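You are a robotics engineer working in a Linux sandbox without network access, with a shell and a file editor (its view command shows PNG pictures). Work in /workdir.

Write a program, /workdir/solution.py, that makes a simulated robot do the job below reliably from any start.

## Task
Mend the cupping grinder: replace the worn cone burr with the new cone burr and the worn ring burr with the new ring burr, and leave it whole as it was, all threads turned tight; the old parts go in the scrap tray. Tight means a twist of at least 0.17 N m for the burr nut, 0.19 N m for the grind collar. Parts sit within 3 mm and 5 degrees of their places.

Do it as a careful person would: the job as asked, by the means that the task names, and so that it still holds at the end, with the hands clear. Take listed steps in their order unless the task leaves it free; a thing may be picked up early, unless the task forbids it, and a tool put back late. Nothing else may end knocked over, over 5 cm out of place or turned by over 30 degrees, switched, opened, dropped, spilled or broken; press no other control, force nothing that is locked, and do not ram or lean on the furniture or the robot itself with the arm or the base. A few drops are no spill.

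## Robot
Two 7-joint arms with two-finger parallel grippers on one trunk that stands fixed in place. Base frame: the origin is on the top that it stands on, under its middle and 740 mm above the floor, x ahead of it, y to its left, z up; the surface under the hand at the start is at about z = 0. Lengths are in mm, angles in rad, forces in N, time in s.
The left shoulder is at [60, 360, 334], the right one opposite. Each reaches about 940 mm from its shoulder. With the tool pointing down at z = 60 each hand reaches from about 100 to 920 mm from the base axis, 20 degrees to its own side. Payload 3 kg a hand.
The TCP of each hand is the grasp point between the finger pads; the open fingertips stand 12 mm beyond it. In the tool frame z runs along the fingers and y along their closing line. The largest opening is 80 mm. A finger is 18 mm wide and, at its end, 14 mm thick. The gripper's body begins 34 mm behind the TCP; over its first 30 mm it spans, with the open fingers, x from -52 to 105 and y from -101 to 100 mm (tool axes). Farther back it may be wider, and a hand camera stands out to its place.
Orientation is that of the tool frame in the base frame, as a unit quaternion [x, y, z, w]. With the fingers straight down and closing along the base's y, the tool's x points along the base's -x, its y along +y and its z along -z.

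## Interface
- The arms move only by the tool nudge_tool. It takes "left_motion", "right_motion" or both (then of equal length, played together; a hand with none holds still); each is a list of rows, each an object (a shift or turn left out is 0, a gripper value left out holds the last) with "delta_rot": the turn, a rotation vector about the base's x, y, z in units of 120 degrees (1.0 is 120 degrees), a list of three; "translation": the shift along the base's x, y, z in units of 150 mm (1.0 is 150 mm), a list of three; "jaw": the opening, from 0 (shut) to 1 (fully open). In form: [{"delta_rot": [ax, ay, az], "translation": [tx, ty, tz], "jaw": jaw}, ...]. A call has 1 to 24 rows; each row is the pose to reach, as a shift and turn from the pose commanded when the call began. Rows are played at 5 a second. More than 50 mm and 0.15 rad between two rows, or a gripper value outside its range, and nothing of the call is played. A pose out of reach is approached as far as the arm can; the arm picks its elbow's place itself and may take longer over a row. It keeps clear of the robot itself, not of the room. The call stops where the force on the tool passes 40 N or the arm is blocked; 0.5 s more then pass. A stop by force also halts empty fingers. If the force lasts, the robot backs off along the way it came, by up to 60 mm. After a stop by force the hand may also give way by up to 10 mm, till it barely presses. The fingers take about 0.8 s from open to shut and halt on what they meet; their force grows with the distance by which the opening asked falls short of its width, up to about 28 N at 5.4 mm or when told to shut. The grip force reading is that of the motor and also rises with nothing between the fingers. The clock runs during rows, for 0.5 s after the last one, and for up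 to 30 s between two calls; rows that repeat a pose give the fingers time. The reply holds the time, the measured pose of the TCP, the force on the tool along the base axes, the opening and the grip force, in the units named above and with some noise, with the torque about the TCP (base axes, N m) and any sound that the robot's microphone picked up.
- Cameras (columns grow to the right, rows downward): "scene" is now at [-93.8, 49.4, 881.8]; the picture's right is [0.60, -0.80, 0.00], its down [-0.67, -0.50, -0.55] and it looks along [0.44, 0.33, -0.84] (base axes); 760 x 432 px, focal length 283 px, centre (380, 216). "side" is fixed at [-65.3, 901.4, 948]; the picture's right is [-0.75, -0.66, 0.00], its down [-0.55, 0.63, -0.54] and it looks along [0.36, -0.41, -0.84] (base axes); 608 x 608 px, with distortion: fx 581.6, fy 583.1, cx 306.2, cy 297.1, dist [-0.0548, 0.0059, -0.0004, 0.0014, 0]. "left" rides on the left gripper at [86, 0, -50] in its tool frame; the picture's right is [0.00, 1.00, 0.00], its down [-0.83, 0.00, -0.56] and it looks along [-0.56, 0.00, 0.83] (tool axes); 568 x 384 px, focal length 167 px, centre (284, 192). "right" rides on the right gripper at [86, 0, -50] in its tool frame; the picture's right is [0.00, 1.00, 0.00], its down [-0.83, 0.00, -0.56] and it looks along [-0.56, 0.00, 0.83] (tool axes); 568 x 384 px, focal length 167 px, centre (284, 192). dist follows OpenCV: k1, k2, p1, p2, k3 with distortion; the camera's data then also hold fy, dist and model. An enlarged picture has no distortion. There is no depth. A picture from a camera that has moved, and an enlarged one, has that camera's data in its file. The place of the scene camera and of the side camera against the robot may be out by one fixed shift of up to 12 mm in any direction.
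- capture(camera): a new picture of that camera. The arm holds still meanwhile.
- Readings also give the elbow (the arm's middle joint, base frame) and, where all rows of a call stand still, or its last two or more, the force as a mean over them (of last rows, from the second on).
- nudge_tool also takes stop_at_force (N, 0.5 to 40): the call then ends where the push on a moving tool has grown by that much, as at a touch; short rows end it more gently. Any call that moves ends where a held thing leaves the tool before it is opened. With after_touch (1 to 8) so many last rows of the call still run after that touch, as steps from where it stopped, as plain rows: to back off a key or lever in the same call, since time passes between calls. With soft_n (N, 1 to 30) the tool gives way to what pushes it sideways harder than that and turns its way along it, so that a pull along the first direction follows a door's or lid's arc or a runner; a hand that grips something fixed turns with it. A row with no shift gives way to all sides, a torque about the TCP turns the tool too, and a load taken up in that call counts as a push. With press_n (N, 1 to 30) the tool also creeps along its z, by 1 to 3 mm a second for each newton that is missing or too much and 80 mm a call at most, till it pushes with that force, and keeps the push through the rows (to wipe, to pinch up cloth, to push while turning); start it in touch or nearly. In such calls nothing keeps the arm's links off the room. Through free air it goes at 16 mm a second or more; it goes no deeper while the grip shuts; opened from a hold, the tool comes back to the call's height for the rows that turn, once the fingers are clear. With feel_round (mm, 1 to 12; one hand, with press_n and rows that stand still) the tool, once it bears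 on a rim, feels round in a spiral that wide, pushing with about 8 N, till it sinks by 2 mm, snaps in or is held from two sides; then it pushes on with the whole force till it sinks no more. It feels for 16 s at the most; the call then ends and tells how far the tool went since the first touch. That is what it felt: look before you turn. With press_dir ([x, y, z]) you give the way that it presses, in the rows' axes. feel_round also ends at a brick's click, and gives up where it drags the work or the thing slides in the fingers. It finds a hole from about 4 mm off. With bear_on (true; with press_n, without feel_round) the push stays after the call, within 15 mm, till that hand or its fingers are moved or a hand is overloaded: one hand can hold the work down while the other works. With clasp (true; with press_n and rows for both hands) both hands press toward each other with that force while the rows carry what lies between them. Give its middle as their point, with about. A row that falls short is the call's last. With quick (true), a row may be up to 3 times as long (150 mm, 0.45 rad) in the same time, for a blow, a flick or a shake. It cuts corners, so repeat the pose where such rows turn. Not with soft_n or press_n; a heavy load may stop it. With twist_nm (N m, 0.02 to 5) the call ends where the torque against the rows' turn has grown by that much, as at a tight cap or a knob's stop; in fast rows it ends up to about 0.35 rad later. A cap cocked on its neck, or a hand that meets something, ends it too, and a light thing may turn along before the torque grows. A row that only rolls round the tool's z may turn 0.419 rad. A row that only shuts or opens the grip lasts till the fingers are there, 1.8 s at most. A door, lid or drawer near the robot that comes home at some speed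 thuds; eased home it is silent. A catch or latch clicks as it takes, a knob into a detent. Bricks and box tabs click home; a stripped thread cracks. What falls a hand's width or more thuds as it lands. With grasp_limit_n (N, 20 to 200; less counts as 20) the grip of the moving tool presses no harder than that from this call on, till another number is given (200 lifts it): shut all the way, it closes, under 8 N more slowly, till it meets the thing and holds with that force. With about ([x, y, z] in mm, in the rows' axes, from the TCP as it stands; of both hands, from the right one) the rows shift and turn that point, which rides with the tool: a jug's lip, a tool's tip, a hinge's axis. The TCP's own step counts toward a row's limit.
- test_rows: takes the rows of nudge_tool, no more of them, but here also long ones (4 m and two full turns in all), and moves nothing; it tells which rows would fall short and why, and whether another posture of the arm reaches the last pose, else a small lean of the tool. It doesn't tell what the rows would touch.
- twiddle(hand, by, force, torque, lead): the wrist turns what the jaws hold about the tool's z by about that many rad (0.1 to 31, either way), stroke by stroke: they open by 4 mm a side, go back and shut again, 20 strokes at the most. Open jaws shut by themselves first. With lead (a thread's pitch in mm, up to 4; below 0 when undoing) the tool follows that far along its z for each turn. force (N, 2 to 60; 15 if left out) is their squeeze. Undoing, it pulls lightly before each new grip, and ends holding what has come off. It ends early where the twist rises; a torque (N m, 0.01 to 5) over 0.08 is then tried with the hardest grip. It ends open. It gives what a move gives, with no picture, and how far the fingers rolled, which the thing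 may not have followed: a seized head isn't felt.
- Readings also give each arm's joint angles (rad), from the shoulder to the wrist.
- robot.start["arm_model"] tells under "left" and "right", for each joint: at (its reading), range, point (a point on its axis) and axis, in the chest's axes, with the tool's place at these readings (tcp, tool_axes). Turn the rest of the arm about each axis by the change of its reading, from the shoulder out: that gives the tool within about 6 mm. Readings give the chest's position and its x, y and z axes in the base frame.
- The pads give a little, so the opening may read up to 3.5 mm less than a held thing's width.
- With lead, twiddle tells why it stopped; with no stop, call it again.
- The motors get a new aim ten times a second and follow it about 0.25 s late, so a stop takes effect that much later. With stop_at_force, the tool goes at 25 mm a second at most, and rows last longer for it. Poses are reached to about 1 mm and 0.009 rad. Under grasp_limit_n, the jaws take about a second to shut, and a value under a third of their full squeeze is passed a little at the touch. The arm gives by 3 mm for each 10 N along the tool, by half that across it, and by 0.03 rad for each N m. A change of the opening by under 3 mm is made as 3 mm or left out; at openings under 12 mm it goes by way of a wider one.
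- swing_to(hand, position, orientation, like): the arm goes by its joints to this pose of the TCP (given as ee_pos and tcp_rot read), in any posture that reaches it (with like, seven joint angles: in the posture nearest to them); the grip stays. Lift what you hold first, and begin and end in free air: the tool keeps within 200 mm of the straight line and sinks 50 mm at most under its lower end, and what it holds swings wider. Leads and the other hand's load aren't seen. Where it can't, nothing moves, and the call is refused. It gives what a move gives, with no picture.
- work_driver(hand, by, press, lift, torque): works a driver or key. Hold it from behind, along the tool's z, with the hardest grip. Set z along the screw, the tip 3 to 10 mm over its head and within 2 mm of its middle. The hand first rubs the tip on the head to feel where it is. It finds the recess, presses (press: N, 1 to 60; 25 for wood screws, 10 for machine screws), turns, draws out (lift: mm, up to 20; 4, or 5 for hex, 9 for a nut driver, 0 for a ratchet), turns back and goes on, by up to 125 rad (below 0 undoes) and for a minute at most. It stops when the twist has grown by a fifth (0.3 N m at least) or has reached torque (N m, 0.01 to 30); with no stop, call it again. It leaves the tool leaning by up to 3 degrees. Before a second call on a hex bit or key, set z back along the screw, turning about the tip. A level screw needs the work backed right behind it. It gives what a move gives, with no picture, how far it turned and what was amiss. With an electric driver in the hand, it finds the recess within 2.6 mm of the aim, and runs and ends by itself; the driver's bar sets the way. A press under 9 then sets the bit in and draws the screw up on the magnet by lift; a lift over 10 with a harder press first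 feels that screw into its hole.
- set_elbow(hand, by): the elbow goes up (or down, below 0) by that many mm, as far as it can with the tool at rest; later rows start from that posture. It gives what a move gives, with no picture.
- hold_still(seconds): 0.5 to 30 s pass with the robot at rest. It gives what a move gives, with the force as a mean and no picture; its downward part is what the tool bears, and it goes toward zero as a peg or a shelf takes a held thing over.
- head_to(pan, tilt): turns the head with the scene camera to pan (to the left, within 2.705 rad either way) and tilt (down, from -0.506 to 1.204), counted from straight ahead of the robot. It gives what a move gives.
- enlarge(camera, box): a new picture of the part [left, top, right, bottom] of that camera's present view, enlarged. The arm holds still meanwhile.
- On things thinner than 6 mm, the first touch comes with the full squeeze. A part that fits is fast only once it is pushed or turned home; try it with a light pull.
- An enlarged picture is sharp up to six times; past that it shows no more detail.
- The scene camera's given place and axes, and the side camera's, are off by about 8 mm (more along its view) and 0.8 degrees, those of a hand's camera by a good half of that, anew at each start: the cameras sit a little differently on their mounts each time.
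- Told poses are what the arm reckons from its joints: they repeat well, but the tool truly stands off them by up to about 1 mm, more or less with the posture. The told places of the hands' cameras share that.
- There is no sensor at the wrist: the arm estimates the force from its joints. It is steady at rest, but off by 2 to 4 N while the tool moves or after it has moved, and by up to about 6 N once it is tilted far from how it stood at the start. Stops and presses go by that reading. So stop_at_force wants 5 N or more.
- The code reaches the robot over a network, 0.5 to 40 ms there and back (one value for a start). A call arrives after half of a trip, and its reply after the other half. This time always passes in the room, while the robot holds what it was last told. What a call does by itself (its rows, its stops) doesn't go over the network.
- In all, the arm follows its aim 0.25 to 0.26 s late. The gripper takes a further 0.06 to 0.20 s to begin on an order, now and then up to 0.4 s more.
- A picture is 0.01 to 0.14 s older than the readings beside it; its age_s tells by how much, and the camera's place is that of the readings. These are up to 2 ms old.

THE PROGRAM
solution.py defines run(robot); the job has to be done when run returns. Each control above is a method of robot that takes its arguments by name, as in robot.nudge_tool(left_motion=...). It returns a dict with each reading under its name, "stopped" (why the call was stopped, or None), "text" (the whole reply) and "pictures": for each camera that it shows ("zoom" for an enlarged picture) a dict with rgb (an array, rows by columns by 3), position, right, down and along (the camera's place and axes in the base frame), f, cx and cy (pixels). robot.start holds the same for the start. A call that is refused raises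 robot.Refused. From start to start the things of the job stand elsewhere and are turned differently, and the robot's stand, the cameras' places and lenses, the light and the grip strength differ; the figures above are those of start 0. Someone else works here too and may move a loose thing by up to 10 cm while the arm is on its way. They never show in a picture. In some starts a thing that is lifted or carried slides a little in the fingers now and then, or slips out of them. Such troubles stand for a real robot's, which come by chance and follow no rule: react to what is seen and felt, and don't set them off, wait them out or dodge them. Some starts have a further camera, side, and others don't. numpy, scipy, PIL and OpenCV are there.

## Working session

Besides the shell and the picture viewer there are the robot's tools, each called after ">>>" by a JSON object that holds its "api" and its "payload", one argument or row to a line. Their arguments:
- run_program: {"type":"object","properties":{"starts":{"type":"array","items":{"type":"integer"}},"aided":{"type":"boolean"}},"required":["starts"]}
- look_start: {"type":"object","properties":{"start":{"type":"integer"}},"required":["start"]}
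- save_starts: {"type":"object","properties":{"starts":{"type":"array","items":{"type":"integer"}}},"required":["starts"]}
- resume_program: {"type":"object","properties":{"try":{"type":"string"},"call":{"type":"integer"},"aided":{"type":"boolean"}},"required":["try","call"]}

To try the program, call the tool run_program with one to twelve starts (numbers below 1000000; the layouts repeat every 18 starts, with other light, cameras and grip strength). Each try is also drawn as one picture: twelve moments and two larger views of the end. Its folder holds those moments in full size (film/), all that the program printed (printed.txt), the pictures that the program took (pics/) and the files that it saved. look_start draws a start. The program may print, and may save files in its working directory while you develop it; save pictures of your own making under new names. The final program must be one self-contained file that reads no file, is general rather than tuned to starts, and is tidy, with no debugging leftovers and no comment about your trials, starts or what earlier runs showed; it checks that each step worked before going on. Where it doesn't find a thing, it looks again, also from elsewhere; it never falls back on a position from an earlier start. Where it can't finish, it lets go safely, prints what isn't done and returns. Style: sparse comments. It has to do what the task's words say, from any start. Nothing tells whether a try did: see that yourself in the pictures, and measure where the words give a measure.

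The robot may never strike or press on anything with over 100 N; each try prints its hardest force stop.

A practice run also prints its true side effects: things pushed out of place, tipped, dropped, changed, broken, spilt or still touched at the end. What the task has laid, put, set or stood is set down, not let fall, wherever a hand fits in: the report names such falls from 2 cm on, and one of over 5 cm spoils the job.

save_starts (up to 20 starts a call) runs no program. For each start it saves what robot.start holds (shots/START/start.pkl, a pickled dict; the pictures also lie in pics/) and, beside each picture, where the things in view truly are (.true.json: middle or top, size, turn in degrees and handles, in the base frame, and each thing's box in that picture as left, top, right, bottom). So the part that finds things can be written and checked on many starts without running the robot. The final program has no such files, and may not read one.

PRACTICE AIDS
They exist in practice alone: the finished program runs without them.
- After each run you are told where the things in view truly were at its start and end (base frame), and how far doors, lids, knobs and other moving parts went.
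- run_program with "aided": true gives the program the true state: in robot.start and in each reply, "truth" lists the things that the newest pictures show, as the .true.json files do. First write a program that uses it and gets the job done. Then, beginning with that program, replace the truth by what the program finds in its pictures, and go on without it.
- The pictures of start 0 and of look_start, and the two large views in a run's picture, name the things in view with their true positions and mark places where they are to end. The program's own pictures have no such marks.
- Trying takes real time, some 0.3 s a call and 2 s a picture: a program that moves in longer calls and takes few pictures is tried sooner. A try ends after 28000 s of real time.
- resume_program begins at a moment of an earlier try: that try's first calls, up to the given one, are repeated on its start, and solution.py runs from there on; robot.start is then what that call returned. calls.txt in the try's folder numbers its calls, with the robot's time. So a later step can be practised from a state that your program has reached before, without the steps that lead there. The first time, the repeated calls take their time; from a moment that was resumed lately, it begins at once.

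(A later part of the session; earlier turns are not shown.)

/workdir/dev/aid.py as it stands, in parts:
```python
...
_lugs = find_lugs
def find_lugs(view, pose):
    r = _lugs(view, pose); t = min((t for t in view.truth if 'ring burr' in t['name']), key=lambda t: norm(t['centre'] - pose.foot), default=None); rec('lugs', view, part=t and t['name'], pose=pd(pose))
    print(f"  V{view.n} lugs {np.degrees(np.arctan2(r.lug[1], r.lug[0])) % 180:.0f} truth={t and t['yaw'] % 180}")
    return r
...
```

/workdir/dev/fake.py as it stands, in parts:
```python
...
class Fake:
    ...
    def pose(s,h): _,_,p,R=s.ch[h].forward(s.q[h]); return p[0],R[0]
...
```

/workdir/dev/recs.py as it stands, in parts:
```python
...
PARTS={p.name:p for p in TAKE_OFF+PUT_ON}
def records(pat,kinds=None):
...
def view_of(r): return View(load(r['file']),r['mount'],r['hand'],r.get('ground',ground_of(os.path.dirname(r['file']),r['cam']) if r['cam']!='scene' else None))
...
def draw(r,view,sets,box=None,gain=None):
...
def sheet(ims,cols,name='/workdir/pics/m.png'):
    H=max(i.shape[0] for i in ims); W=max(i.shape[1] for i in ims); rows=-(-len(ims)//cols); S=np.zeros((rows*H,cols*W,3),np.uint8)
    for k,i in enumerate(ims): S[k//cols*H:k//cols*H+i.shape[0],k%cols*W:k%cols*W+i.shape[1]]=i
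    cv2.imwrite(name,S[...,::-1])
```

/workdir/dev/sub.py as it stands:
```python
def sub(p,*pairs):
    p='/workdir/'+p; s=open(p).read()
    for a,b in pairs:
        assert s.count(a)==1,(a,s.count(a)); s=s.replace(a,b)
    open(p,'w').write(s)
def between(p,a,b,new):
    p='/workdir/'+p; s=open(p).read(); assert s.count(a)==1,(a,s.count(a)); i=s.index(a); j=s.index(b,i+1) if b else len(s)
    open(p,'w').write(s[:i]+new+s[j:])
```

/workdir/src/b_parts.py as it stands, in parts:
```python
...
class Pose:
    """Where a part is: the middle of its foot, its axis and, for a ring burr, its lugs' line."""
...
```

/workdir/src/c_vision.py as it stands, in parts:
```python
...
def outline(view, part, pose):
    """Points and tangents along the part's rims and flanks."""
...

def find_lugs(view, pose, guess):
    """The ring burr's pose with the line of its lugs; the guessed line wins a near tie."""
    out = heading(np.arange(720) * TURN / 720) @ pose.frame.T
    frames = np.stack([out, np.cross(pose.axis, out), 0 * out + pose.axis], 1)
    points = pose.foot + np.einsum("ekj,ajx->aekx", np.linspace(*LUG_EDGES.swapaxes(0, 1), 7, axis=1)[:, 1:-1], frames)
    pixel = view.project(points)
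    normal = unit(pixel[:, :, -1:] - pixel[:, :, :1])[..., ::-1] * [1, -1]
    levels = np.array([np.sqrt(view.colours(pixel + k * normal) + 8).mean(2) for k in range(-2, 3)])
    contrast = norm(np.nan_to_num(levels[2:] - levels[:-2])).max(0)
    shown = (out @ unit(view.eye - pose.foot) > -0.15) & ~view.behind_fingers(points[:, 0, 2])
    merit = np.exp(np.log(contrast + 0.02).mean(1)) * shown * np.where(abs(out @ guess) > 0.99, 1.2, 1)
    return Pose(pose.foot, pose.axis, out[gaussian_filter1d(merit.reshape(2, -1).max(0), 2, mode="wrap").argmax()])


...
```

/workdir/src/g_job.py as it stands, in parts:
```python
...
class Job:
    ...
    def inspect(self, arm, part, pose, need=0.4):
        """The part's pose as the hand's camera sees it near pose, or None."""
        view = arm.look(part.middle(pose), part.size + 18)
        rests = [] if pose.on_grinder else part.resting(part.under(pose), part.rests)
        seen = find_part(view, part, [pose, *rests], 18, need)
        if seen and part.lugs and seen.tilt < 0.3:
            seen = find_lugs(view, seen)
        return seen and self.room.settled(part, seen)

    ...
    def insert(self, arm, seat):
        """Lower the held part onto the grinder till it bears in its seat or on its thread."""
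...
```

```bash
cd /workdir && python3 - <<'P'
import sys; sys.path.insert(0,'dev')
from sub import sub, between
sub('src/g_job.py',('seen = find_lugs(view, seen)','seen = find_lugs(view, seen, pose.lug)'))
sub('dev/aid.py',('def find_lugs(view, pose):\n    r = _lugs(view, pose)','def find_lugs(view, pose, guess):\n    r = _lugs(view, pose, guess)'))
P
awk '/^remove \[.grind collar/{f=1} f' runs/026_start54/log.txt | cut -c1-220 | grep -v "rz=[-0-9.]* p=.*o=5[0-9]" | sed -n '1,135p'
```

```text
remove ['grind collar'] #133 real=338 cpu=28
take ['grind collar', ''] #133 real=338 cpu=28
  #134 t=149 r swing e=[-0.7 -0.2 0.4] dq=0.01 p=[475.4 -339.1 271.5] yaw=0.46 tilt=0.02 F=[1.2 -0.1 1.8] Tz=-0.07 o=21.2 g=0 m=0.46  
  #135 t=152 r swing e=[-0.2 -0.0 0.4] dq=0.04 p=[251.7 -640.8 400.4] yaw=-0.37 tilt=0.00 F=[2.3 1.5 1.1] Tz=-0.05 o=21.2 g=0 m=0.50  
  #136 t=154 r swing e=[-0.5 0.3 -0.2] dq=0.07 p=[-100.7 -709.8 471.9] yaw=-1.20 tilt=0.01 F=[2.7 0.2 1.9] Tz=-0.07 o=21.2 g=0 m=0.79  
  #137 t=156 l swing e=[-0.6 0.3 -0.4] dq=0.01 p=[309.6 684.1 361.9] yaw=0.34 tilt=0.12 F=[0.5 -0.1 0.7] Tz=-0.05 o=30.0 g=0 m=0.58  
  #138 t=158 l swing e=[-0.6 -0.2 -0.1] dq=0.06 p=[354.3 400.0 205.9] yaw=-0.26 tilt=0.01 F=[-0.5 1.0 1.2] Tz=0.06 o=30.0 g=0 m=0.07  
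  V139 grind collar n=1 half=18 s=0.51/0.4 got=[354.5 400.5 144.5] tilt=1 truth=[356.0 400.0 144.0] yaw=-90 tilt=0 err=[-1.5 0.5 0.5]
  #140 t=160 l n2 d=[0.0 0.0 0.0] rz=0.00 jaw=72 p=[354.2 400.5 205.9] yaw=-0.26 tilt=0.00 F=[-0.5 0.5 0.8] Tz=-0.01 o=72.5 g=0 m=0.07  
  #141 t=162 l n7 d=[0.0 0.0 0.0] rz=-2.49 p=[354.6 400.8 206.1] yaw=-2.76 tilt=0.00 F=[0.0 -0.7 0.4] Tz=-0.02 o=72.5 g=0 m=0.04  
  #142 t=162 l n1 d=[-0.2 0.2 -28.0] rz=-0.01 p=[354.2 400.5 178.0] yaw=-2.75 tilt=0.00 F=[-0.4 -1.1 2.1] Tz=-0.05 o=72.5 g=0 m=0.01  
  #143 t=164 l n6 d=[0.0 0.0 -22.0] rz=0.00 stop_=7 p=[354.3 400.7 155.9] yaw=-2.75 tilt=0.00 F=[0.3 -0.8 2.0] Tz=0.03 o=72.5 g=0 m=0.00  
  #144 t=165 l n2 d=[0.0 0.0 0.0] rz=0.00 jaw=0 p=[354.7 399.9 155.7] yaw=-2.76 tilt=0.00 F=[2.1 -3.8 1.6] Tz=-0.18 o=57.8 g=34 m=0.00  
unscrew ['left', 'grind collar', '[354.7 400.4 123.0]'] #144 real=358 cpu=28
  #148 t=171 l n2 d=[0.0 0.0 0.0] rz=0.00 jaw=72 p=[354.4 400.5 157.2] yaw=2.14 tilt=0.00 F=[0.0 -0.9 1.2] Tz=0.04 o=71.8 g=0 m=0.09  
  #149 t=174 l n12 d=[0.0 0.0 0.0] rz=-4.61 p=[354.6 400.5 157.8] yaw=-2.49 tilt=0.00 F=[-1.2 -0.7 0.4] Tz=0.10 o=71.8 g=0 m=0.01  
  #150 t=175 l n1 d=[0.0 0.0 0.0] rz=-0.01 p=[354.5 400.5 157.7] yaw=-2.48 tilt=0.00 F=[-1.3 -0.6 0.4] Tz=0.05 o=71.8 g=0 m=0.01  
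  #151 t=177 l n2 d=[0.0 0.0 0.0] rz=0.00 jaw=0 p=[355.5 399.9 157.8] yaw=-2.49 tilt=0.00 F=[1.1 -3.5 -0.4] Tz=0.21 o=58.2 g=34 m=0.01  
  #155 t=183 l n2 d=[0.0 0.0 0.0] rz=0.00 jaw=72 p=[355.6 400.9 159.3] yaw=2.16 tilt=0.00 F=[-0.1 -1.0 -0.3] Tz=-0.12 o=72.2 g=0 m=0.09  
  #156 t=186 l n12 d=[0.0 0.0 0.0] rz=-4.62 p=[354.9 400.6 159.2] yaw=-2.47 tilt=0.00 F=[0.1 -1.2 0.1] Tz=-0.02 o=72.2 g=0 m=0.01  
  #157 t=187 l n1 d=[0.0 0.0 0.0] rz=-0.01 p=[354.9 400.6 159.2] yaw=-2.46 tilt=0.00 F=[-0.1 -1.2 0.1] Tz=-0.02 o=72.2 g=0 m=0.01  
  #158 t=189 l n2 d=[0.0 0.0 0.0] rz=0.00 jaw=0 p=[355.4 399.9 159.3] yaw=-2.47 tilt=0.00 F=[4.2 -2.3 -0.1] Tz=-0.07 o=58.5 g=34 m=0.01  
  #162 t=196 l n2 d=[0.0 0.0 0.0] rz=0.00 jaw=72 p=[355.7 400.7 160.8] yaw=2.16 tilt=0.00 F=[0.3 -0.7 0.6] Tz=-0.02 o=71.5 g=0 m=0.09  
  #163 t=199 l n12 d=[0.0 0.0 0.0] rz=-4.63 p=[354.3 400.7 161.0] yaw=-2.47 tilt=0.00 F=[-0.7 -0.4 0.5] Tz=-0.13 o=71.5 g=0 m=0.01  
  #164 t=199 l n1 d=[0.0 0.0 0.0] rz=-0.01 p=[354.4 400.7 160.9] yaw=-2.48 tilt=0.00 F=[-0.5 -0.2 0.3] Tz=-0.09 o=71.5 g=0 m=0.01  
  #165 t=201 l n2 d=[0.0 0.0 0.0] rz=0.00 jaw=0 p=[355.4 399.8 160.7] yaw=-2.47 tilt=0.00 F=[1.1 -3.5 0.7] Tz=-0.05 o=58.8 g=34 m=0.01  
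  #169 t=208 l n2 d=[0.0 0.0 0.0] rz=0.00 jaw=72 p=[355.6 400.7 162.4] yaw=2.15 tilt=0.00 F=[-0.4 -0.6 1.0] Tz=-0.19 o=71.8 g=0 m=0.09  
  #170 t=210 l n12 d=[0.0 0.0 0.0] rz=-4.62 p=[354.3 400.7 161.6] yaw=-2.47 tilt=0.00 F=[-0.3 -0.2 1.0] Tz=0.06 o=71.8 g=0 m=0.01  
  #171 t=211 l n1 d=[0.0 0.0 0.0] rz=-0.01 p=[354.4 400.8 161.8] yaw=-2.47 tilt=0.00 F=[-0.5 0.1 0.8] Tz=0.00 o=71.8 g=0 m=0.01  
  #172 t=213 l n2 d=[0.0 0.0 0.0] rz=0.00 jaw=0 p=[355.2 399.9 161.9] yaw=-2.48 tilt=0.00 F=[1.2 -3.2 1.0] Tz=-0.17 o=58.5 g=34 m=0.01  
  #175 t=219 l n5 d=[0.0 0.0 55.7] rz=0.00 p=[354.1 400.7 223.2] yaw=2.16 tilt=0.00 F=[-0.3 -1.4 0.1] Tz=-0.17 o=13.0 g=0 m=0.13 STOP stopped in row 5 (left hand): the held thing left the tool; the commanded pose is now 
  TROUBLE something slipped from the left hand
recover ['grind collar'] #175 real=457 cpu=28
  #176 t=220 l n2 d=[0.0 0.0 0.0] rz=0.00 jaw=22 p=[354.0 400.6 223.3] yaw=2.16 tilt=0.01 F=[0.1 -1.2 0.2] Tz=-0.15 o=22.0 g=0 m=0.13  
  #177 t=221 l n4 d=[-0.3 -0.1 50.0] rz=0.00 p=[354.0 401.0 273.7] yaw=2.16 tilt=0.01 F=[-0.5 -0.4 0.6] Tz=-0.05 o=22.0 g=0 m=0.19  
search_grinder ['grind collar', ''] #177 real=459 cpu=28
  #178 t=224 l swing e=[-0.4 0.1 -0.2] dq=0.01 p=[354.5 400.2 237.8] yaw=-0.00 tilt=0.00 F=[0.5 0.5 1.5] Tz=-0.09 o=22.0 g=0 m=0.07  
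  V179 grind collar n=396 half=20 s=0.35/0.5 got=None truth=[343.0 396.0 156.0] yaw=168 tilt=33 err=
  #180 t=230 l swing e=[-0.4 0.6 -0.2] dq=0.04 p=[354.5 400.7 237.8] yaw=2.10 tilt=0.01 F=[0.9 -0.6 1.4] Tz=-0.03 o=22.0 g=0 m=0.07  
  V181 grind collar n=396 half=20 s=0.32/0.5 got=None truth=[343.0 396.0 156.0] yaw=168 tilt=33 err=
  #182 t=238 l swing e=[-0.5 0.4 -0.0] dq=0.02 p=[354.4 400.5 238.0] yaw=-2.09 tilt=0.00 F=[-0.6 -0.5 0.8] Tz=-0.18 o=22.0 g=0 m=0.07  
  V183 grind collar n=396 half=20 s=0.33/0.5 got=None truth=[343.0 396.0 156.0] yaw=168 tilt=33 err=
search ['', '[354.4 400.7 190.5]'] #183 real=482 cpu=34
  #184 t=242 l swing e=[-0.6 -0.0 -0.3] dq=0.01 p=[391.7 473.5 359.7] yaw=-2.82 tilt=0.00 F=[1.2 -0.7 -0.5] Tz=-0.06 o=22.0 g=0 m=0.43  
  V185 grind collar n=1463 half=18 s=0.38/0.3 got=[394.7 443.5 28.4] tilt=89 truth=[343.0 396.0 156.0] yaw=168 tilt=33 err=[51.7 47.5 -127.6]
  V186 grind collar n=35 half=18 s=0.69/0.5 got=[392.5 447.1 26.1] tilt=85 truth=[343.0 396.0 156.0] yaw=168 tilt=33 err=[49.5 51.1 -129.9]
remove ['grind collar'] #186 real=497 cpu=40
scrap ['worn ring burr'] #186 real=497 cpu=40
take ['worn ring burr', ''] #186 real=501 cpu=44
  #187 t=254 l swing e=[-0.9 0.5 -0.4] dq=0.08 p=[354.0 400.7 203.1] yaw=-2.62 tilt=0.00 F=[0.2 -0.4 1.0] Tz=-0.01 o=22.0 g=0 m=0.05  
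  V188 worn ring burr n=1 half=18 s=0.00/0.4 got=None truth=[355.0 400.0 140.0] yaw=-90 tilt=0 err=
  #189 t=258 l swing e=[-0.3 0.0 -0.1] dq=0.03 p=[354.6 400.2 223.4] yaw=-0.53 tilt=0.00 F=[-0.3 -1.1 0.1] Tz=-0.02 o=22.0 g=0 m=0.09  
  V190 worn ring burr n=1 half=18 s=0.00/0.4 got=None truth=[355.0 400.0 140.0] yaw=-90 tilt=0 err=
search_grinder ['worn ring burr', ''] #190 real=513 cpu=45
  #191 t=260 l swing e=[-0.2 0.7 -0.1] dq=0.01 p=[354.7 400.8 229.4] yaw=-0.00 tilt=0.00 F=[-1.4 -1.5 0.4] Tz=-0.28 o=22.0 g=0 m=0.07  
  V192 worn ring burr n=330 half=20 s=0.33/0.5 got=None truth=[355.0 400.0 140.0] yaw=-90 tilt=0 err=
  #193 t=265 l swing e=[-0.4 0.9 -0.5] dq=0.01 p=[354.5 401.0 229.0] yaw=2.10 tilt=0.00 F=[0.8 -0.1 1.3] Tz=-0.11 o=22.0 g=0 m=0.06  
  V194 worn ring burr n=330 half=20 s=0.00/0.5 got=None truth=[355.0 400.0 140.0] yaw=-90 tilt=0 err=
  #195 t=272 l swing e=[-0.3 0.5 -0.3] dq=0.03 p=[354.6 400.6 229.2] yaw=-2.10 tilt=0.00 F=[0.4 -1.0 0.8] Tz=-0.12 o=22.0 g=0 m=0.06  
  V196 worn ring burr n=330 half=20 s=0.00/0.5 got=None truth=[355.0 400.0 140.0] yaw=-90 tilt=0 err=
search ['', '[354.9 400.1 129.0]'] #196 real=533 cpu=49
  #197 t=276 l swing e=[-0.2 -0.4 -0.0] dq=0.03 p=[344.2 498.3 360.0] yaw=-1.31 tilt=0.00 F=[-1.5 -0.2 0.0] Tz=0.09 o=22.0 g=0 m=0.35  
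  V198 worn ring burr n=1386 half=18 s=0.00/0.3 got=None truth=[355.0 400.0 140.0] yaw=-90 tilt=0 err=
  V199 worn ring burr n=969 half=18 s=0.48/0.3 got=[362.8 196.7 21.6] tilt=90 truth=[355.0 400.0 140.0] yaw=-90 tilt=0 err=[7.8 -203.3 -118.4]
  V200 worn ring burr n=35 half=18 s=0.39/0.5 got=None truth=[355.0 400.0 140.0] yaw=-90 tilt=0 err=
  V199 worn ring burr n=833 half=18 s=0.35/0.3 got=[282.6 265.0 20.2] tilt=91 truth=[355.0 400.0 140.0] yaw=-90 tilt=0 err=[-72.4 -135.0 -119.8]
  V201 worn ring burr n=35 half=18 s=0.30/0.5 got=None truth=[355.0 400.0 140.0] yaw=-90 tilt=0 err=
  V199 worn ring burr n=731 half=18 s=0.38/0.3 got=[362.9 174.2 23.0] tilt=91 truth=[355.0 400.0 140.0] yaw=-90 tilt=0 err=[7.9 -225.8 -117.0]
  V202 worn ring burr n=35 half=18 s=0.41/0.5 got=None truth=[355.0 400.0 140.0] yaw=-90 tilt=0 err=
  V205 worn ring burr n=70 half=18 s=0.00/0.3 got=None truth=[355.0 400.0 140.0] yaw=-90 tilt=0 err=
  V206 worn ring burr n=34 half=18 s=0.00/0.3 got=None truth=[355.0 400.0 140.0] yaw=-90 tilt=0 err=
  #207 t=292 l swing e=[0.6 -0.2 -0.1] dq=0.04 p=[395.4 342.7 359.9] yaw=-3.07 tilt=0.01 F=[-0.2 0.2 0.8] Tz=-0.12 o=22.0 g=0 m=0.39  
  V208 worn ring burr n=949 half=18 s=0.55/0.3 got=[326.0 267.2 22.6] tilt=92 truth=[355.0 400.0 140.0] yaw=-90 tilt=0 err=[-29.0 -132.8 -117.4]
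  V209 worn ring burr n=35 half=18 s=0.67/0.5 got=[327.2 267.4 23.1] tilt=94 truth=unlisted err=
  OUT take the left arm cannot get there
  OUT scrap the left arm cannot get there
recover ['worn ring burr'] #209 real=585 cpu=66
  #210 t=297 l n2 d=[0.0 0.0 0.0] rz=0.00 jaw=31 p=[395.3 342.9 359.9] yaw=-3.08 tilt=0.00 F=[0.0 0.1 0.8] Tz=-0.14 o=31.0 g=0 m=0.39  
  #211 t=298 l n4 d=[-0.2 -0.1 50.0] rz=0.00 p=[394.8 342.8 410.1] yaw=-3.08 tilt=0.00 F=[-1.3 -1.2 -0.7] Tz=-0.26 o=31.0 g=0 m=0.51  
search ['', '[330.2 256.9 23.8]'] #211 real=588 cpu=66
  V212 worn ring burr n=1654 half=18 s=0.50/0.3 got=[332.8 267.9 22.2] tilt=90 truth=[355.0 400.0 140.0] yaw=-90 tilt=0 err=[-22.2 -132.1 -117.8]
  V213 worn ring burr n=35 half=18 s=0.43/0.5 got=None truth=unlisted err=
  V212 worn ring burr n=1520 half=18 s=0.54/0.3 got=[283.0 251.5 22.6] tilt=92 truth=[355.0 400.0 140.0] yaw=-90 tilt=0 err=[-72.0 -148.5 -117.4]
  V214 worn ring burr n=35 half=18 s=0.63/0.5 got=[302.2 253.0 22.7] tilt=94 truth=unlisted err=
scrap ['worn ring burr'] #214 real=607 cpu=76
remove ['burr nut'] #214 real=607 cpu=76
take ['burr nut', ''] #214 real=607 cpu=76
  #215 t=309 l swing e=[0.6 0.2 -0.3] dq=0.01 p=[355.5 400.3 214.2] yaw=2.88 tilt=0.00 F=[-0.6 -0.7 1.6] Tz=-0.24 o=31.0 g=0 m=0.07  
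  V216 burr nut n=1 half=18 s=0.00/0.4 got=None truth=unlisted err=
  #217 t=312 l swing e=[0.4 0.4 0.2] dq=0.02 p=[355.3 400.5 234.7] yaw=-2.09 tilt=0.00 F=[0.0 -1.2 -0.2] Tz=-0.24 o=31.0 g=0 m=0.09  
  V218 burr nut n=1 half=18 s=0.00/0.4 got=None truth=unlisted err=
search_grinder ['burr nut', ''] #218 real=616 cpu=76
  #219 t=315 l swing e=[0.6 -0.1 -0.0] dq=0.01 p=[355.5 400.0 215.5] yaw=-0.00 tilt=0.00 F=[-1.0 -1.1 0.8] Tz=-0.11 o=31.0 g=0 m=0.05  
  V220 burr nut n=132 half=20 s=0.00/0.5 got=None truth=[356.0 400.0 158.0] yaw=-90 tilt=0 err=
  #221 t=319 l swing e=[0.5 0.1 -0.0] dq=0.03 p=[355.4 400.2 215.5] yaw=2.10 tilt=0.00 F=[-0.8 -1.1 1.3] Tz=-0.04 o=31.0 g=0 m=0.05  
  #223 t=326 l swing e=[0.2 -0.3 -0.5] dq=0.03 p=[355.1 399.8 215.0] yaw=-2.10 tilt=0.00 F=[-0.5 -1.0 1.0] Tz=0.04 o=31.0 g=0 m=0.05  
search ['', '[354.9 400.1 151.0]'] #224 real=631 cpu=78
  #225 t=328 l swing e=[-0.2 -0.4 -0.4] dq=0.00 p=[358.2 499.6 359.6] yaw=-1.66 tilt=0.00 F=[-0.3 -1.5 -0.8] Tz=-0.17 o=31.0 g=0 m=0.38  
  V227 burr nut n=777 half=18 s=0.48/0.3 got=[368.0 181.8 11.5] tilt=90 truth=unlisted err=
  V228 burr nut n=34 half=18 s=0.46/0.5 got=None truth=unlisted err=
  V227 burr nut n=711 half=18 s=0.38/0.3 got=[361.4 222.8 13.5] tilt=90 truth=unlisted err=
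  V229 burr nut n=34 half=18 s=0.50/0.5 got=[369.6 202.9 13.3] tilt=90 truth=unlisted err=
  OUT take the left arm cannot get there
  OUT remove the left arm cannot get there
recover ['burr nut'] #229 real=667 cpu=86
  #230 t=336 l n2 d=[0.0 0.0 0.0] rz=0.00 jaw=40 p=[358.5 499.4 359.4] yaw=-1.66 tilt=0.00 F=[-0.4 -1.5 -0.9] Tz=-0.17 o=40.0 g=0 m=0.38  
  #231 t=338 l n4 d=[-0.0 -0.1 50.0] rz=0.00 p=[358.2 499.4 410.2] yaw=-1.66 tilt=0.00 F=[-0.7 0.0 0.0] Tz=-0.17 o=40.0 g=0 m=0.50  
search ['', '[376.6 202.8 11.1]'] #231 real=670 cpu=86
  V232 burr nut n=1268 half=18 s=0.56/0.3 got=[259.6 248.2 10.8] tilt=90 truth=unlisted err=
  V233 burr nut n=34 half=18 s=0.57/0.5 got=[259.2 246.3 8.5] tilt=89 truth=unlisted err=
remove ['burr nut'] #233 real=684 cpu=89
scrap ['worn cone burr'] #233 real=684 cpu=89
take ['worn cone burr', ''] #233 real=699 cpu=94
  #234 t=350 l swing e=[-0.0 -0.1 -0.5] dq=0.02 p=[354.9 400.1 203.0] yaw=-1.57 tilt=0.00 F=[0.4 -1.1 1.3] Tz=0.03 o=40.0 g=0 m=0.06  
  V235 worn cone burr n=1 half=18 s=0.00/0.4 got=None truth=unlisted err=
  #236 t=352 l swing e=[0.5 0.4 -0.7] dq=0.02 p=[355.4 400.6 222.8] yaw=-0.52 tilt=0.01 F=[-0.3 -1.6 -1.8] Tz=-0.35 o=40.0 g=0 m=0.09  
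  V237 worn cone burr n=1 half=18 s=0.39/0.4 got=None truth=[356.0 400.0 140.0] yaw=-90 tilt=0 err=
search_grinder ['worn cone burr', ''] #237 real=714 cpu=96
  #238 t=354 l swing e=[0.2 0.1 -0.3] dq=0.01 p=[355.1 400.2 226.2] yaw=-0.00 tilt=0.00 F=[-0.1 -1.5 1.5] Tz=-0.06 o=40.0 g=0 m=0.06  
  V239 worn cone burr n=330 half=20 s=0.38/0.5 got=None truth=[356.0 400.0 140.0] yaw=-90 tilt=0 err=
  #240 t=359 l swing e=[0.2 0.3 -0.4] dq=0.02 p=[355.1 400.4 226.1] yaw=2.10 tilt=0.00 F=[0.1 -0.9 0.4] Tz=-0.14 o=40.0 g=0 m=0.06  
  #242 t=366 l swing e=[0.6 -0.4 -0.2] dq=0.03 p=[355.5 399.7 226.3] yaw=-2.10 tilt=0.00 F=[-1.0 0.3 0.3] Tz=-0.18 o=40.0 g=0 m=0.06  
search ['', '[354.9 400.1 129.0]'] #243 real=736 cpu=100
  #244 t=369 l swing e=[-0.3 -0.1 -0.0] dq=0.00 p=[344.9 498.8 360.0] yaw=-1.32 tilt=0.00 F=[0.8 -1.7 -0.6] Tz=0.09 o=40.0 g=0 m=0.36  
  V246 worn cone burr n=830 half=18 s=0.54/0.3 got=[371.4 203.8 10.2] tilt=105 truth=unlisted err=
  V247 worn cone burr n=35 half=18 s=0.40/0.5 got=None truth=unlisted err=
  V246 worn cone burr n=694 half=18 s=0.46/0.3 got=[251.1 245.0 11.3] tilt=105 truth=unlisted err=
  V248 worn cone burr n=35 half=18 s=0.37/0.5 got=None truth=unlisted err=
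  V246 worn cone burr n=626 half=18 s=0.44/0.3 got=[283.0 174.2 11.9] tilt=104 truth=unlisted err=
  V249 worn cone burr n=35 half=18 s=0.37/0.5 got=None truth=unlisted err=
  V251 worn cone burr n=73 half=18 s=0.00/0.3 got=None truth=unlisted err=
  #253 t=383 l swing e=[0.3 -0.4 -0.1] dq=0.04 p=[394.2 348.5 359.9] yaw=-2.92 tilt=0.00 F=[0.0 0.0 0.5] Tz=-0.16 o=40.0 g=0 m=0.39  
  V254 worn cone burr n=986 half=18 s=0.59/0.3 got=[375.9 171.5 14.2] tilt=105 truth=unlisted err=
  V255 worn cone burr n=35 half=18 s=0.43/0.5 got=None truth=unlisted err=
  V254 worn cone burr n=918 half=18 s=0.57/0.3 got=[347.7 267.2 11.7] tilt=105 truth=unlisted err=
```

View /workdir/runs/026_start54/film.png

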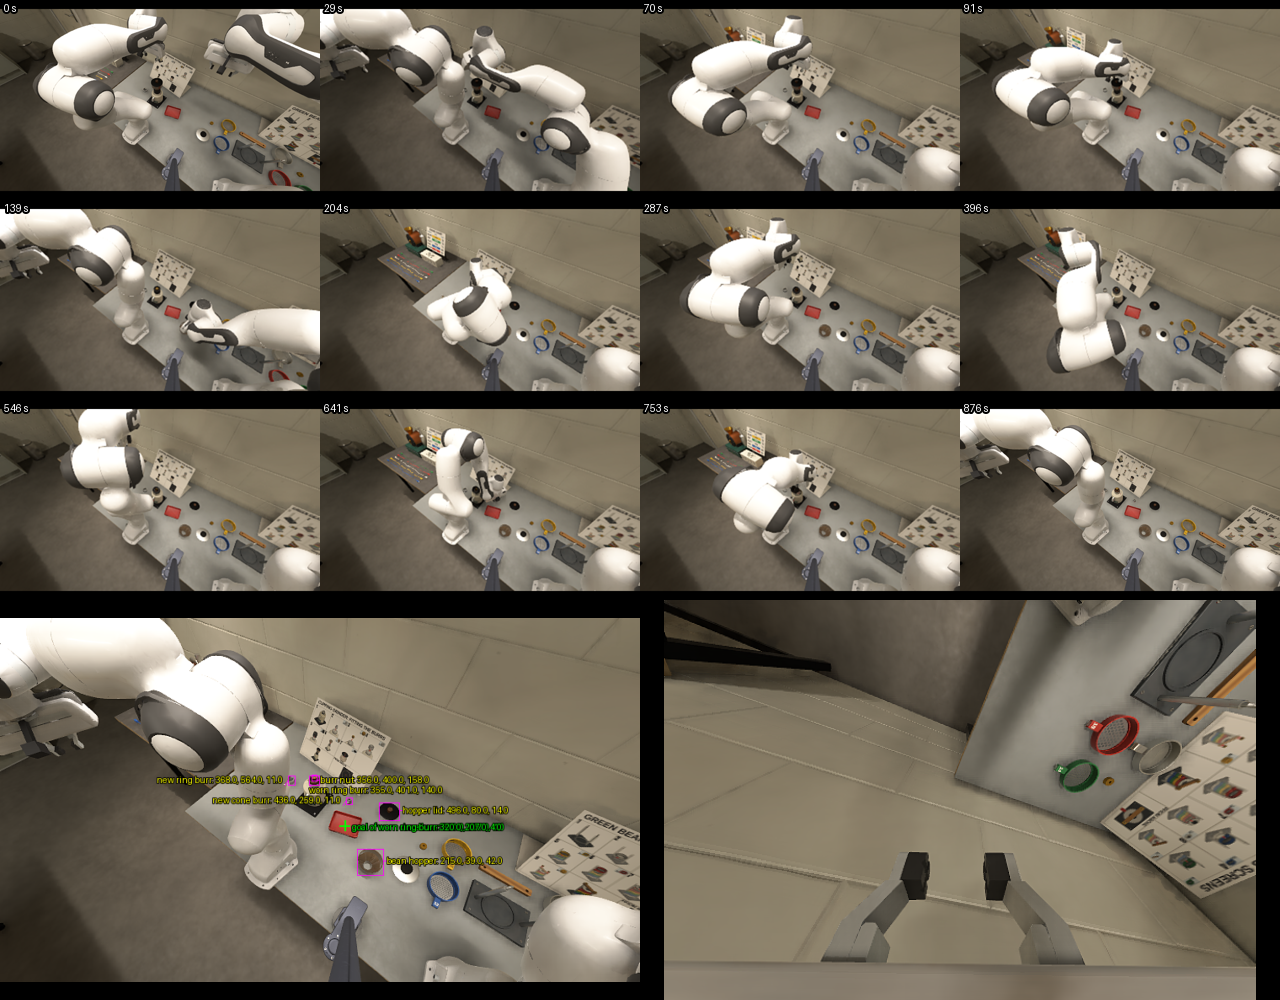

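```bash
cd /workdir && cat > dev/t_show.py <<'P'
from recs import *
import sys
ims=[];want=[int(x) for x in sys.argv[2:]];done=set()
for r in records(sys.argv[1]):
    if r['n'] in want and r['kind'] in('part','held') and (r['n'] not in done):
        v=view_of(r); p=PARTS[r['part']]; sets=[]
        if r.get('got'): sets=[(outline(v,p,Pose(*r['got']))[0],(0,255,0))]
        ims.append(draw(r,v,sets)); done.add(r['n'])
sheet(ims,3)
P
cd dev; python3 t_show.py 026_start54 179 181 183 186 209 214 229 233 254
```

```text
(no output)
```

View /workdir/pics/m.png

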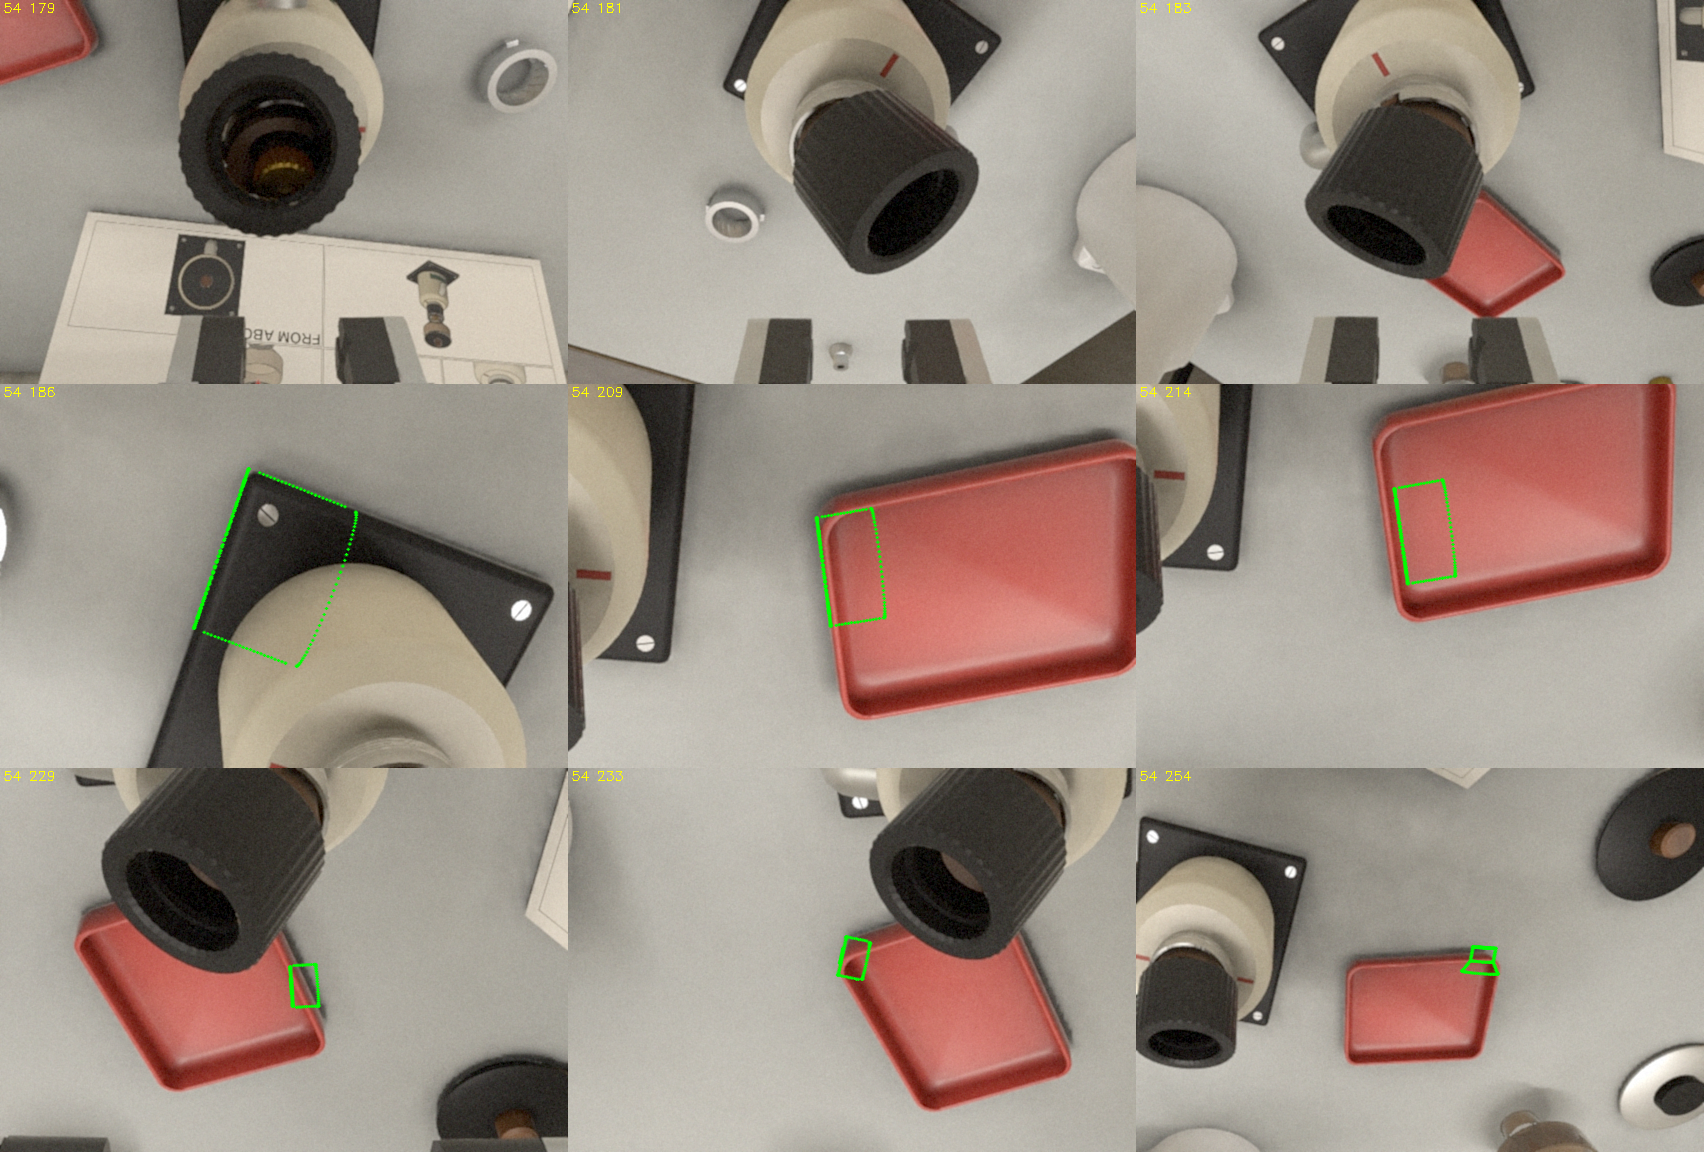

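```bash
cd /workdir && for s in 59 65; do echo == $s; grep -E "new ring burr n=" runs/026_start$s/log.txt | head -3 | cut -c1-170; awk '/^install \[.new ring/{f=1} f' runs/026_start$s/log.txt | cut -c1-210 | head -48; done
```

```text
== 59
  V39 new ring burr n=88 half=18 s=0.32/0.3 got=[251.7 125.0 11.0] tilt=0 truth=[167.0 455.0 11.0] yaw=-27 tilt=0 err=[84.7 -330.0 -0.0]
  V41 new ring burr n=35 half=18 s=0.66/0.5 got=[259.5 134.0 22.1] tilt=91 truth=[167.0 455.0 11.0] yaw=-27 tilt=0 err=[92.5 -321.0 11.1]
  V363 new ring burr n=989 half=18 s=0.68/0.3 got=[337.8 162.3 22.2] tilt=91 truth=[167.0 455.0 11.0] yaw=-27 tilt=0 err=[170.8 -292.7 11.2]
install ['new ring burr'] #359 real=992 cpu=43
take ['new ring burr', ''] #359 real=992 cpu=43
  OUT take the left arm cannot get there
  OUT install the left arm cannot get there
recover ['new ring burr'] #359 real=992 cpu=44
  #360 t=524 r n2 d=[0.0 0.0 0.0] rz=0.00 jaw=40 p=[355.1 100.7 213.5] yaw=0.91 tilt=0.00 F=[1.2 -0.7 -0.9] Tz=0.06 o=39.8 g=0 m=0.83  
  #361 t=526 r n4 d=[0.1 0.0 50.0] rz=0.00 p=[355.1 100.3 264.7] yaw=0.91 tilt=0.00 F=[1.6 -1.8 -0.1] Tz=0.15 o=39.8 g=0 m=0.88  
search ['', '[248.5 134.0 22.3]'] #361 real=995 cpu=44
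  #362 t=527 r swing e=[-0.7 -0.5 0.2] dq=0.02 p=[223.2 102.0 360.2] yaw=0.91 tilt=0.01 F=[0.0 -1.3 -2.5] Tz=0.12 o=39.8 g=0 m=0.82  
  V363 new ring burr n=989 half=18 s=0.68/0.3 got=[337.8 162.3 22.2] tilt=91 truth=[167.0 455.0 11.0] yaw=-27 tilt=0 err=[170.8 -292.7 11.2]
  V364 new ring burr n=35 half=18 s=0.66/0.5 got=[339.7 161.4 22.1] tilt=90 truth=[167.0 455.0 11.0] yaw=-27 tilt=0 err=[172.7 -293.6 11.1]
install ['new ring burr'] #364 real=1005 cpu=47
take ['new ring burr', ''] #364 real=1005 cpu=47
  OUT take the left arm cannot get there
  OUT install the left arm cannot get there
recover ['new ring burr'] #364 real=1006 cpu=48
  #365 t=532 r n2 d=[0.0 0.0 0.0] rz=0.00 jaw=49 p=[223.6 102.4 360.1] yaw=0.91 tilt=0.00 F=[0.6 -1.3 -2.8] Tz=0.17 o=48.7 g=0 m=0.82  
  #366 t=533 r n4 d=[0.2 -0.0 50.0] rz=0.00 p=[224.0 102.4 410.1] yaw=0.91 tilt=0.00 F=[-1.0 -2.5 -0.6] Tz=0.07 o=48.7 g=0 m=0.92  
search ['', '[333.6 170.6 22.0]'] #366 real=1009 cpu=48
  V367 new ring burr n=1426 half=18 s=0.70/0.3 got=[375.3 38.0 22.3] tilt=90 truth=[167.0 455.0 11.0] yaw=-27 tilt=0 err=[208.3 -417.0 11.3]
  V368 new ring burr n=35 half=18 s=0.58/0.5 got=[387.0 39.1 22.5] tilt=90 truth=[167.0 455.0 11.0] yaw=-27 tilt=0 err=[220.0 -415.9 11.5]
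install ['new ring burr'] #368 real=1019 cpu=52
take ['new ring burr', ''] #368 real=1019 cpu=52
  OUT take the left arm cannot get there
  OUT install the left arm cannot get there
recover ['new ring burr'] #368 real=1020 cpu=53
  #369 t=540 r n2 d=[0.0 0.0 0.0] rz=0.00 jaw=58 p=[223.9 102.5 410.3] yaw=0.91 tilt=0.00 F=[-1.0 -2.5 -0.7] Tz=0.06 o=57.7 g=0 m=0.93  
  #370 t=541 r n4 d=[0.2 -0.0 50.0] rz=0.00 p=[224.7 101.7 459.6] yaw=0.91 tilt=0.00 F=[0.2 -1.4 0.2] Tz=0.08 o=57.7 g=0 m=1.04  
search ['', '[387.7 28.1 22.1]'] #370 real=1023 cpu=53
  V371 new ring burr n=1145 half=18 s=0.72/0.3 got=[377.0 37.6 20.4] tilt=90 truth=[167.0 455.0 11.0] yaw=-27 tilt=0 err=[210.0 -417.4 9.4]
  V372 new ring burr n=35 half=18 s=0.47/0.5 got=None truth=[167.0 455.0 11.0] yaw=-27 tilt=0 err=
  V371 new ring burr n=1077 half=18 s=0.71/0.3 got=[309.7 25.7 22.0] tilt=90 truth=[167.0 455.0 11.0] yaw=-27 tilt=0 err=[142.7 -429.3 11.0]
  V373 new ring burr n=35 half=18 s=0.66/0.5 got=[326.7 22.8 22.1] tilt=90 truth=[167.0 455.0 11.0] yaw=-27 tilt=0 err=[159.7 -432.2 11.1]
install ['new ring burr'] #373 real=1039 cpu=60
take ['new ring burr', ''] #373 real=1039 cpu=60
  OUT take the left arm cannot get there
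  OUT install the left arm cannot get there
recover ['new ring burr'] #373 real=1040 cpu=61
  #374 t=550 r n2 d=[0.0 0.0 0.0] rz=0.00 jaw=67 p=[224.7 101.7 460.0] yaw=0.91 tilt=0.00 F=[0.8 -2.5 0.4] Tz=0.05 o=66.9 g=0 m=1.05  
  #375 t=551 r n4 d=[0.2 -0.0 50.0] rz=0.00 p=[224.1 102.2 509.7] yaw=0.91 tilt=0.00 F=[-1.5 -1.8 0.7] Tz=0.06 o=66.9 g=0 m=1.18  
search ['', '[326.6 11.8 22.2]'] #375 real=1043 cpu=61
  V376 new ring burr n=985 half=18 s=0.68/0.3 got=[292.9 22.5 22.0] tilt=90 truth=[167.0 455.0 11.0] yaw=-27 tilt=0 err=[125.9 -432.5 11.0]
  V377 new ring burr n=35 half=18 s=0.67/0.5 got=[313.4 22.8 22.0] tilt=90 truth=[167.0 455.0 11.0] yaw=-27 tilt=0 err=[146.4 -432.2 11.0]
install ['new ring burr'] #377 real=1051 cpu=64
take ['new ring burr', ''] #377 real=1051 cpu=64
  #378 t=558 r swing e=[-0.1 -0.5 0.3] dq=0.02 p=[313.2 -3.2 189.1] yaw=-1.58 tilt=0.65 F=[-1.3 -1.9 1.4] Tz=0.12 o=66.9 g=0 m=0.33  
  #379 t=560 r swing e=[-0.3 0.2 0.3] dq=0.01 p=[313.0 -2.5 69.1] yaw=-1.58 tilt=0.65 F=[-0.8 -1.1 2.0] Tz=0.27 o=66.9 g=0 m=0.49  
  V380 new ring burr n=35 half=18 s=0.69/0.4 got=[321.9 24.1 21.8] tilt=89 truth=[167.0 455.0 11.0] yaw=-27 tilt=0 err=[154.9 -430.9 10.8]
== 65
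  V40 new ring burr n=90 half=18 s=0.38/0.3 got=[372.7 110.1 11.0] tilt=0 truth=[97.0 481.0 11.0] yaw=-171 tilt=0 err=[275.7 -370.9 -0.0]
  V44 new ring burr n=35 half=18 s=0.31/0.5 got=None truth=[97.0 481.0 11.0] yaw=-171 tilt=0 err=
  V40 new ring burr n=87 half=18 s=0.39/0.3 got=[249.3 187.4 12.9] tilt=0 truth=[97.0 481.0 11.0] yaw=-171 tilt=0 err=[152.3 -293.6 1.9]
install ['new ring burr'] #371 real=1017 cpu=46
take ['new ring burr', ''] #371 real=1017 cpu=46
  OUT take the left arm cannot get there
  OUT install the left arm cannot get there
recover ['new ring burr'] #371 real=1018 cpu=47
  #372 t=542 r n2 d=[0.0 0.0 0.0] rz=0.00 jaw=40 p=[355.0 201.2 214.0] yaw=1.08 tilt=0.00 F=[0.6 -1.9 -1.9] Tz=0.09 o=40.1 g=0 m=1.17  
  #373 t=543 r n4 d=[-0.2 -0.1 50.0] rz=0.00 p=[354.4 201.0 264.3] yaw=1.08 tilt=0.01 F=[1.0 -1.4 -2.6] Tz=0.03 o=40.1 g=0 m=1.21  
search ['', '[248.9 168.8 22.0]'] #373 real=1022 cpu=47
  #374 t=545 r swing e=[0.2 -0.2 0.2] dq=0.16 p=[209.4 163.6 360.2] yaw=0.13 tilt=0.00 F=[1.0 -1.2 -0.6] Tz=0.02 o=40.1 g=0 m=0.91  
  V375 new ring burr n=1650 half=18 s=0.70/0.3 got=[381.9 139.1 21.7] tilt=90 truth=[97.0 481.0 11.0] yaw=-171 tilt=0 err=[284.9 -341.9 10.7]
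  V376 new ring burr n=35 half=18 s=0.68/0.5 got=[369.4 125.9 20.3] tilt=93 truth=[97.0 481.0 11.0] yaw=-171 tilt=0 err=[272.4 -355.1 9.3]
install ['new ring burr'] #376 real=1041 cpu=52
take ['new ring burr', ''] #376 real=1041 cpu=52
  OUT take the left arm cannot get there
  OUT install the left arm cannot get there
recover ['new ring burr'] #376 real=1042 cpu=53
  #377 t=552 r n2 d=[0.0 0.0 0.0] rz=0.00 jaw=49 p=[208.9 164.3 360.1] yaw=0.12 tilt=0.00 F=[1.1 -1.3 -0.8] Tz=-0.04 o=49.1 g=0 m=0.91  
  #378 t=554 r n4 d=[-0.1 0.1 50.0] rz=0.00 p=[208.7 163.6 409.7] yaw=0.12 tilt=0.00 F=[-0.3 -1.3 -0.9] Tz=-0.05 o=49.1 g=0 m=0.91  
search ['', '[369.4 114.9 23.0]'] #378 real=1045 cpu=53
  V379 new ring burr n=1974 half=18 s=0.69/0.3 got=[342.1 262.1 22.1] tilt=90 truth=[97.0 481.0 11.0] yaw=-171 tilt=0 err=[245.1 -218.9 11.1]
  V380 new ring burr n=35 half=18 s=0.67/0.5 got=[345.6 263.5 22.4] tilt=90 truth=[97.0 481.0 11.0] yaw=-171 tilt=0 err=[248.6 -217.5 11.4]
install ['new ring burr'] #380 real=1060 cpu=59
take ['new ring burr', ''] #380 real=1060 cpu=59
  OUT take the left arm cannot get there
  OUT install the left arm cannot get there
recover ['new ring burr'] #380 real=1061 cpu=60
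  #381 t=562 r n2 d=[0.0 0.0 0.0] rz=0.00 jaw=58 p=[208.6 163.5 410.0] yaw=0.12 tilt=0.00 F=[-0.3 -1.4 -0.8] Tz=-0.05 o=58.1 g=0 m=0.91  
  #382 t=563 r n4 d=[-0.1 0.1 50.0] rz=0.00 p=[208.8 163.9 459.7] yaw=0.12 tilt=0.00 F=[0.3 -2.0 -2.7] Tz=0.14 o=58.1 g=0 m=0.91  
search ['', '[341.3 273.6 22.1]'] #382 real=1064 cpu=60
  V383 new ring burr n=1143 half=18 s=0.68/0.3 got=[384.8 139.0 22.4] tilt=90 truth=[97.0 481.0 11.0] yaw=-171 tilt=0 err=[287.8 -342.0 11.4]
  V384 new ring burr n=35 half=18 s=0.66/0.5 got=[376.1 126.1 22.9] tilt=92 truth=[97.0 481.0 11.0] yaw=-171 tilt=0 err=[279.1 -354.9 11.9]
install ['new ring burr'] #384 real=1073 cpu=64
take ['new ring burr', ''] #384 real=1073 cpu=64
  OUT take the left arm cannot get there
  OUT install the left arm cannot get there
recover ['new ring burr'] #384 real=1074 cpu=64
  #385 t=569 r n2 d=[0.0 0.0 0.0] rz=0.00 jaw=67 p=[208.7 164.0 459.5] yaw=0.12 tilt=0.00 F=[0.3 -2.2 -2.6] Tz=0.13 o=67.1 g=0 m=0.91  
  #386 t=570 r n4 d=[-0.1 0.1 50.0] rz=0.00 p=[208.9 163.6 509.6] yaw=0.12 tilt=0.00 F=[0.0 -1.7 -3.1] Tz=0.06 o=67.1 g=0 m=0.91  
search ['', '[376.1 115.1 22.8]'] #386 real=1076 cpu=64
  V387 new ring burr n=2181 half=18 s=0.67/0.3 got=[341.1 261.7 22.1] tilt=90 truth=[97.0 481.0 11.0] yaw=-171 tilt=0 err=[244.1 -219.3 11.1]
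  V388 new ring burr n=35 half=18 s=0.67/0.5 got=[343.2 262.7 24.1] tilt=90 truth=[97.0 481.0 11.0] yaw=-171 tilt=0 err=[246.2 -218.3 13.1]
install ['new ring burr'] #388 real=1090 cpu=70
take ['new ring burr', ''] #388 real=1090 cpu=70
  OUT take the left arm cannot get there
  OUT install the left arm cannot get there
recover ['new ring burr'] #388 real=1091 cpu=71
  #389 t=578 r n2 d=[0.0 0.0 0.0] rz=0.00 jaw=76 p=[208.7 163.7 509.6] yaw=0.12 tilt=0.00 F=[0.0 -1.7 -3.0] Tz=0.07 o=76.1 g=0 m=0.91  
  #390 t=579 r n4 d=[-0.1 0.1 50.0] rz=0.00 p=[208.8 164.1 560.1] yaw=0.12 tilt=0.00 F=[0.8 -1.0 -1.2] Tz=0.04 o=76.1 g=0 m=0.90  
```

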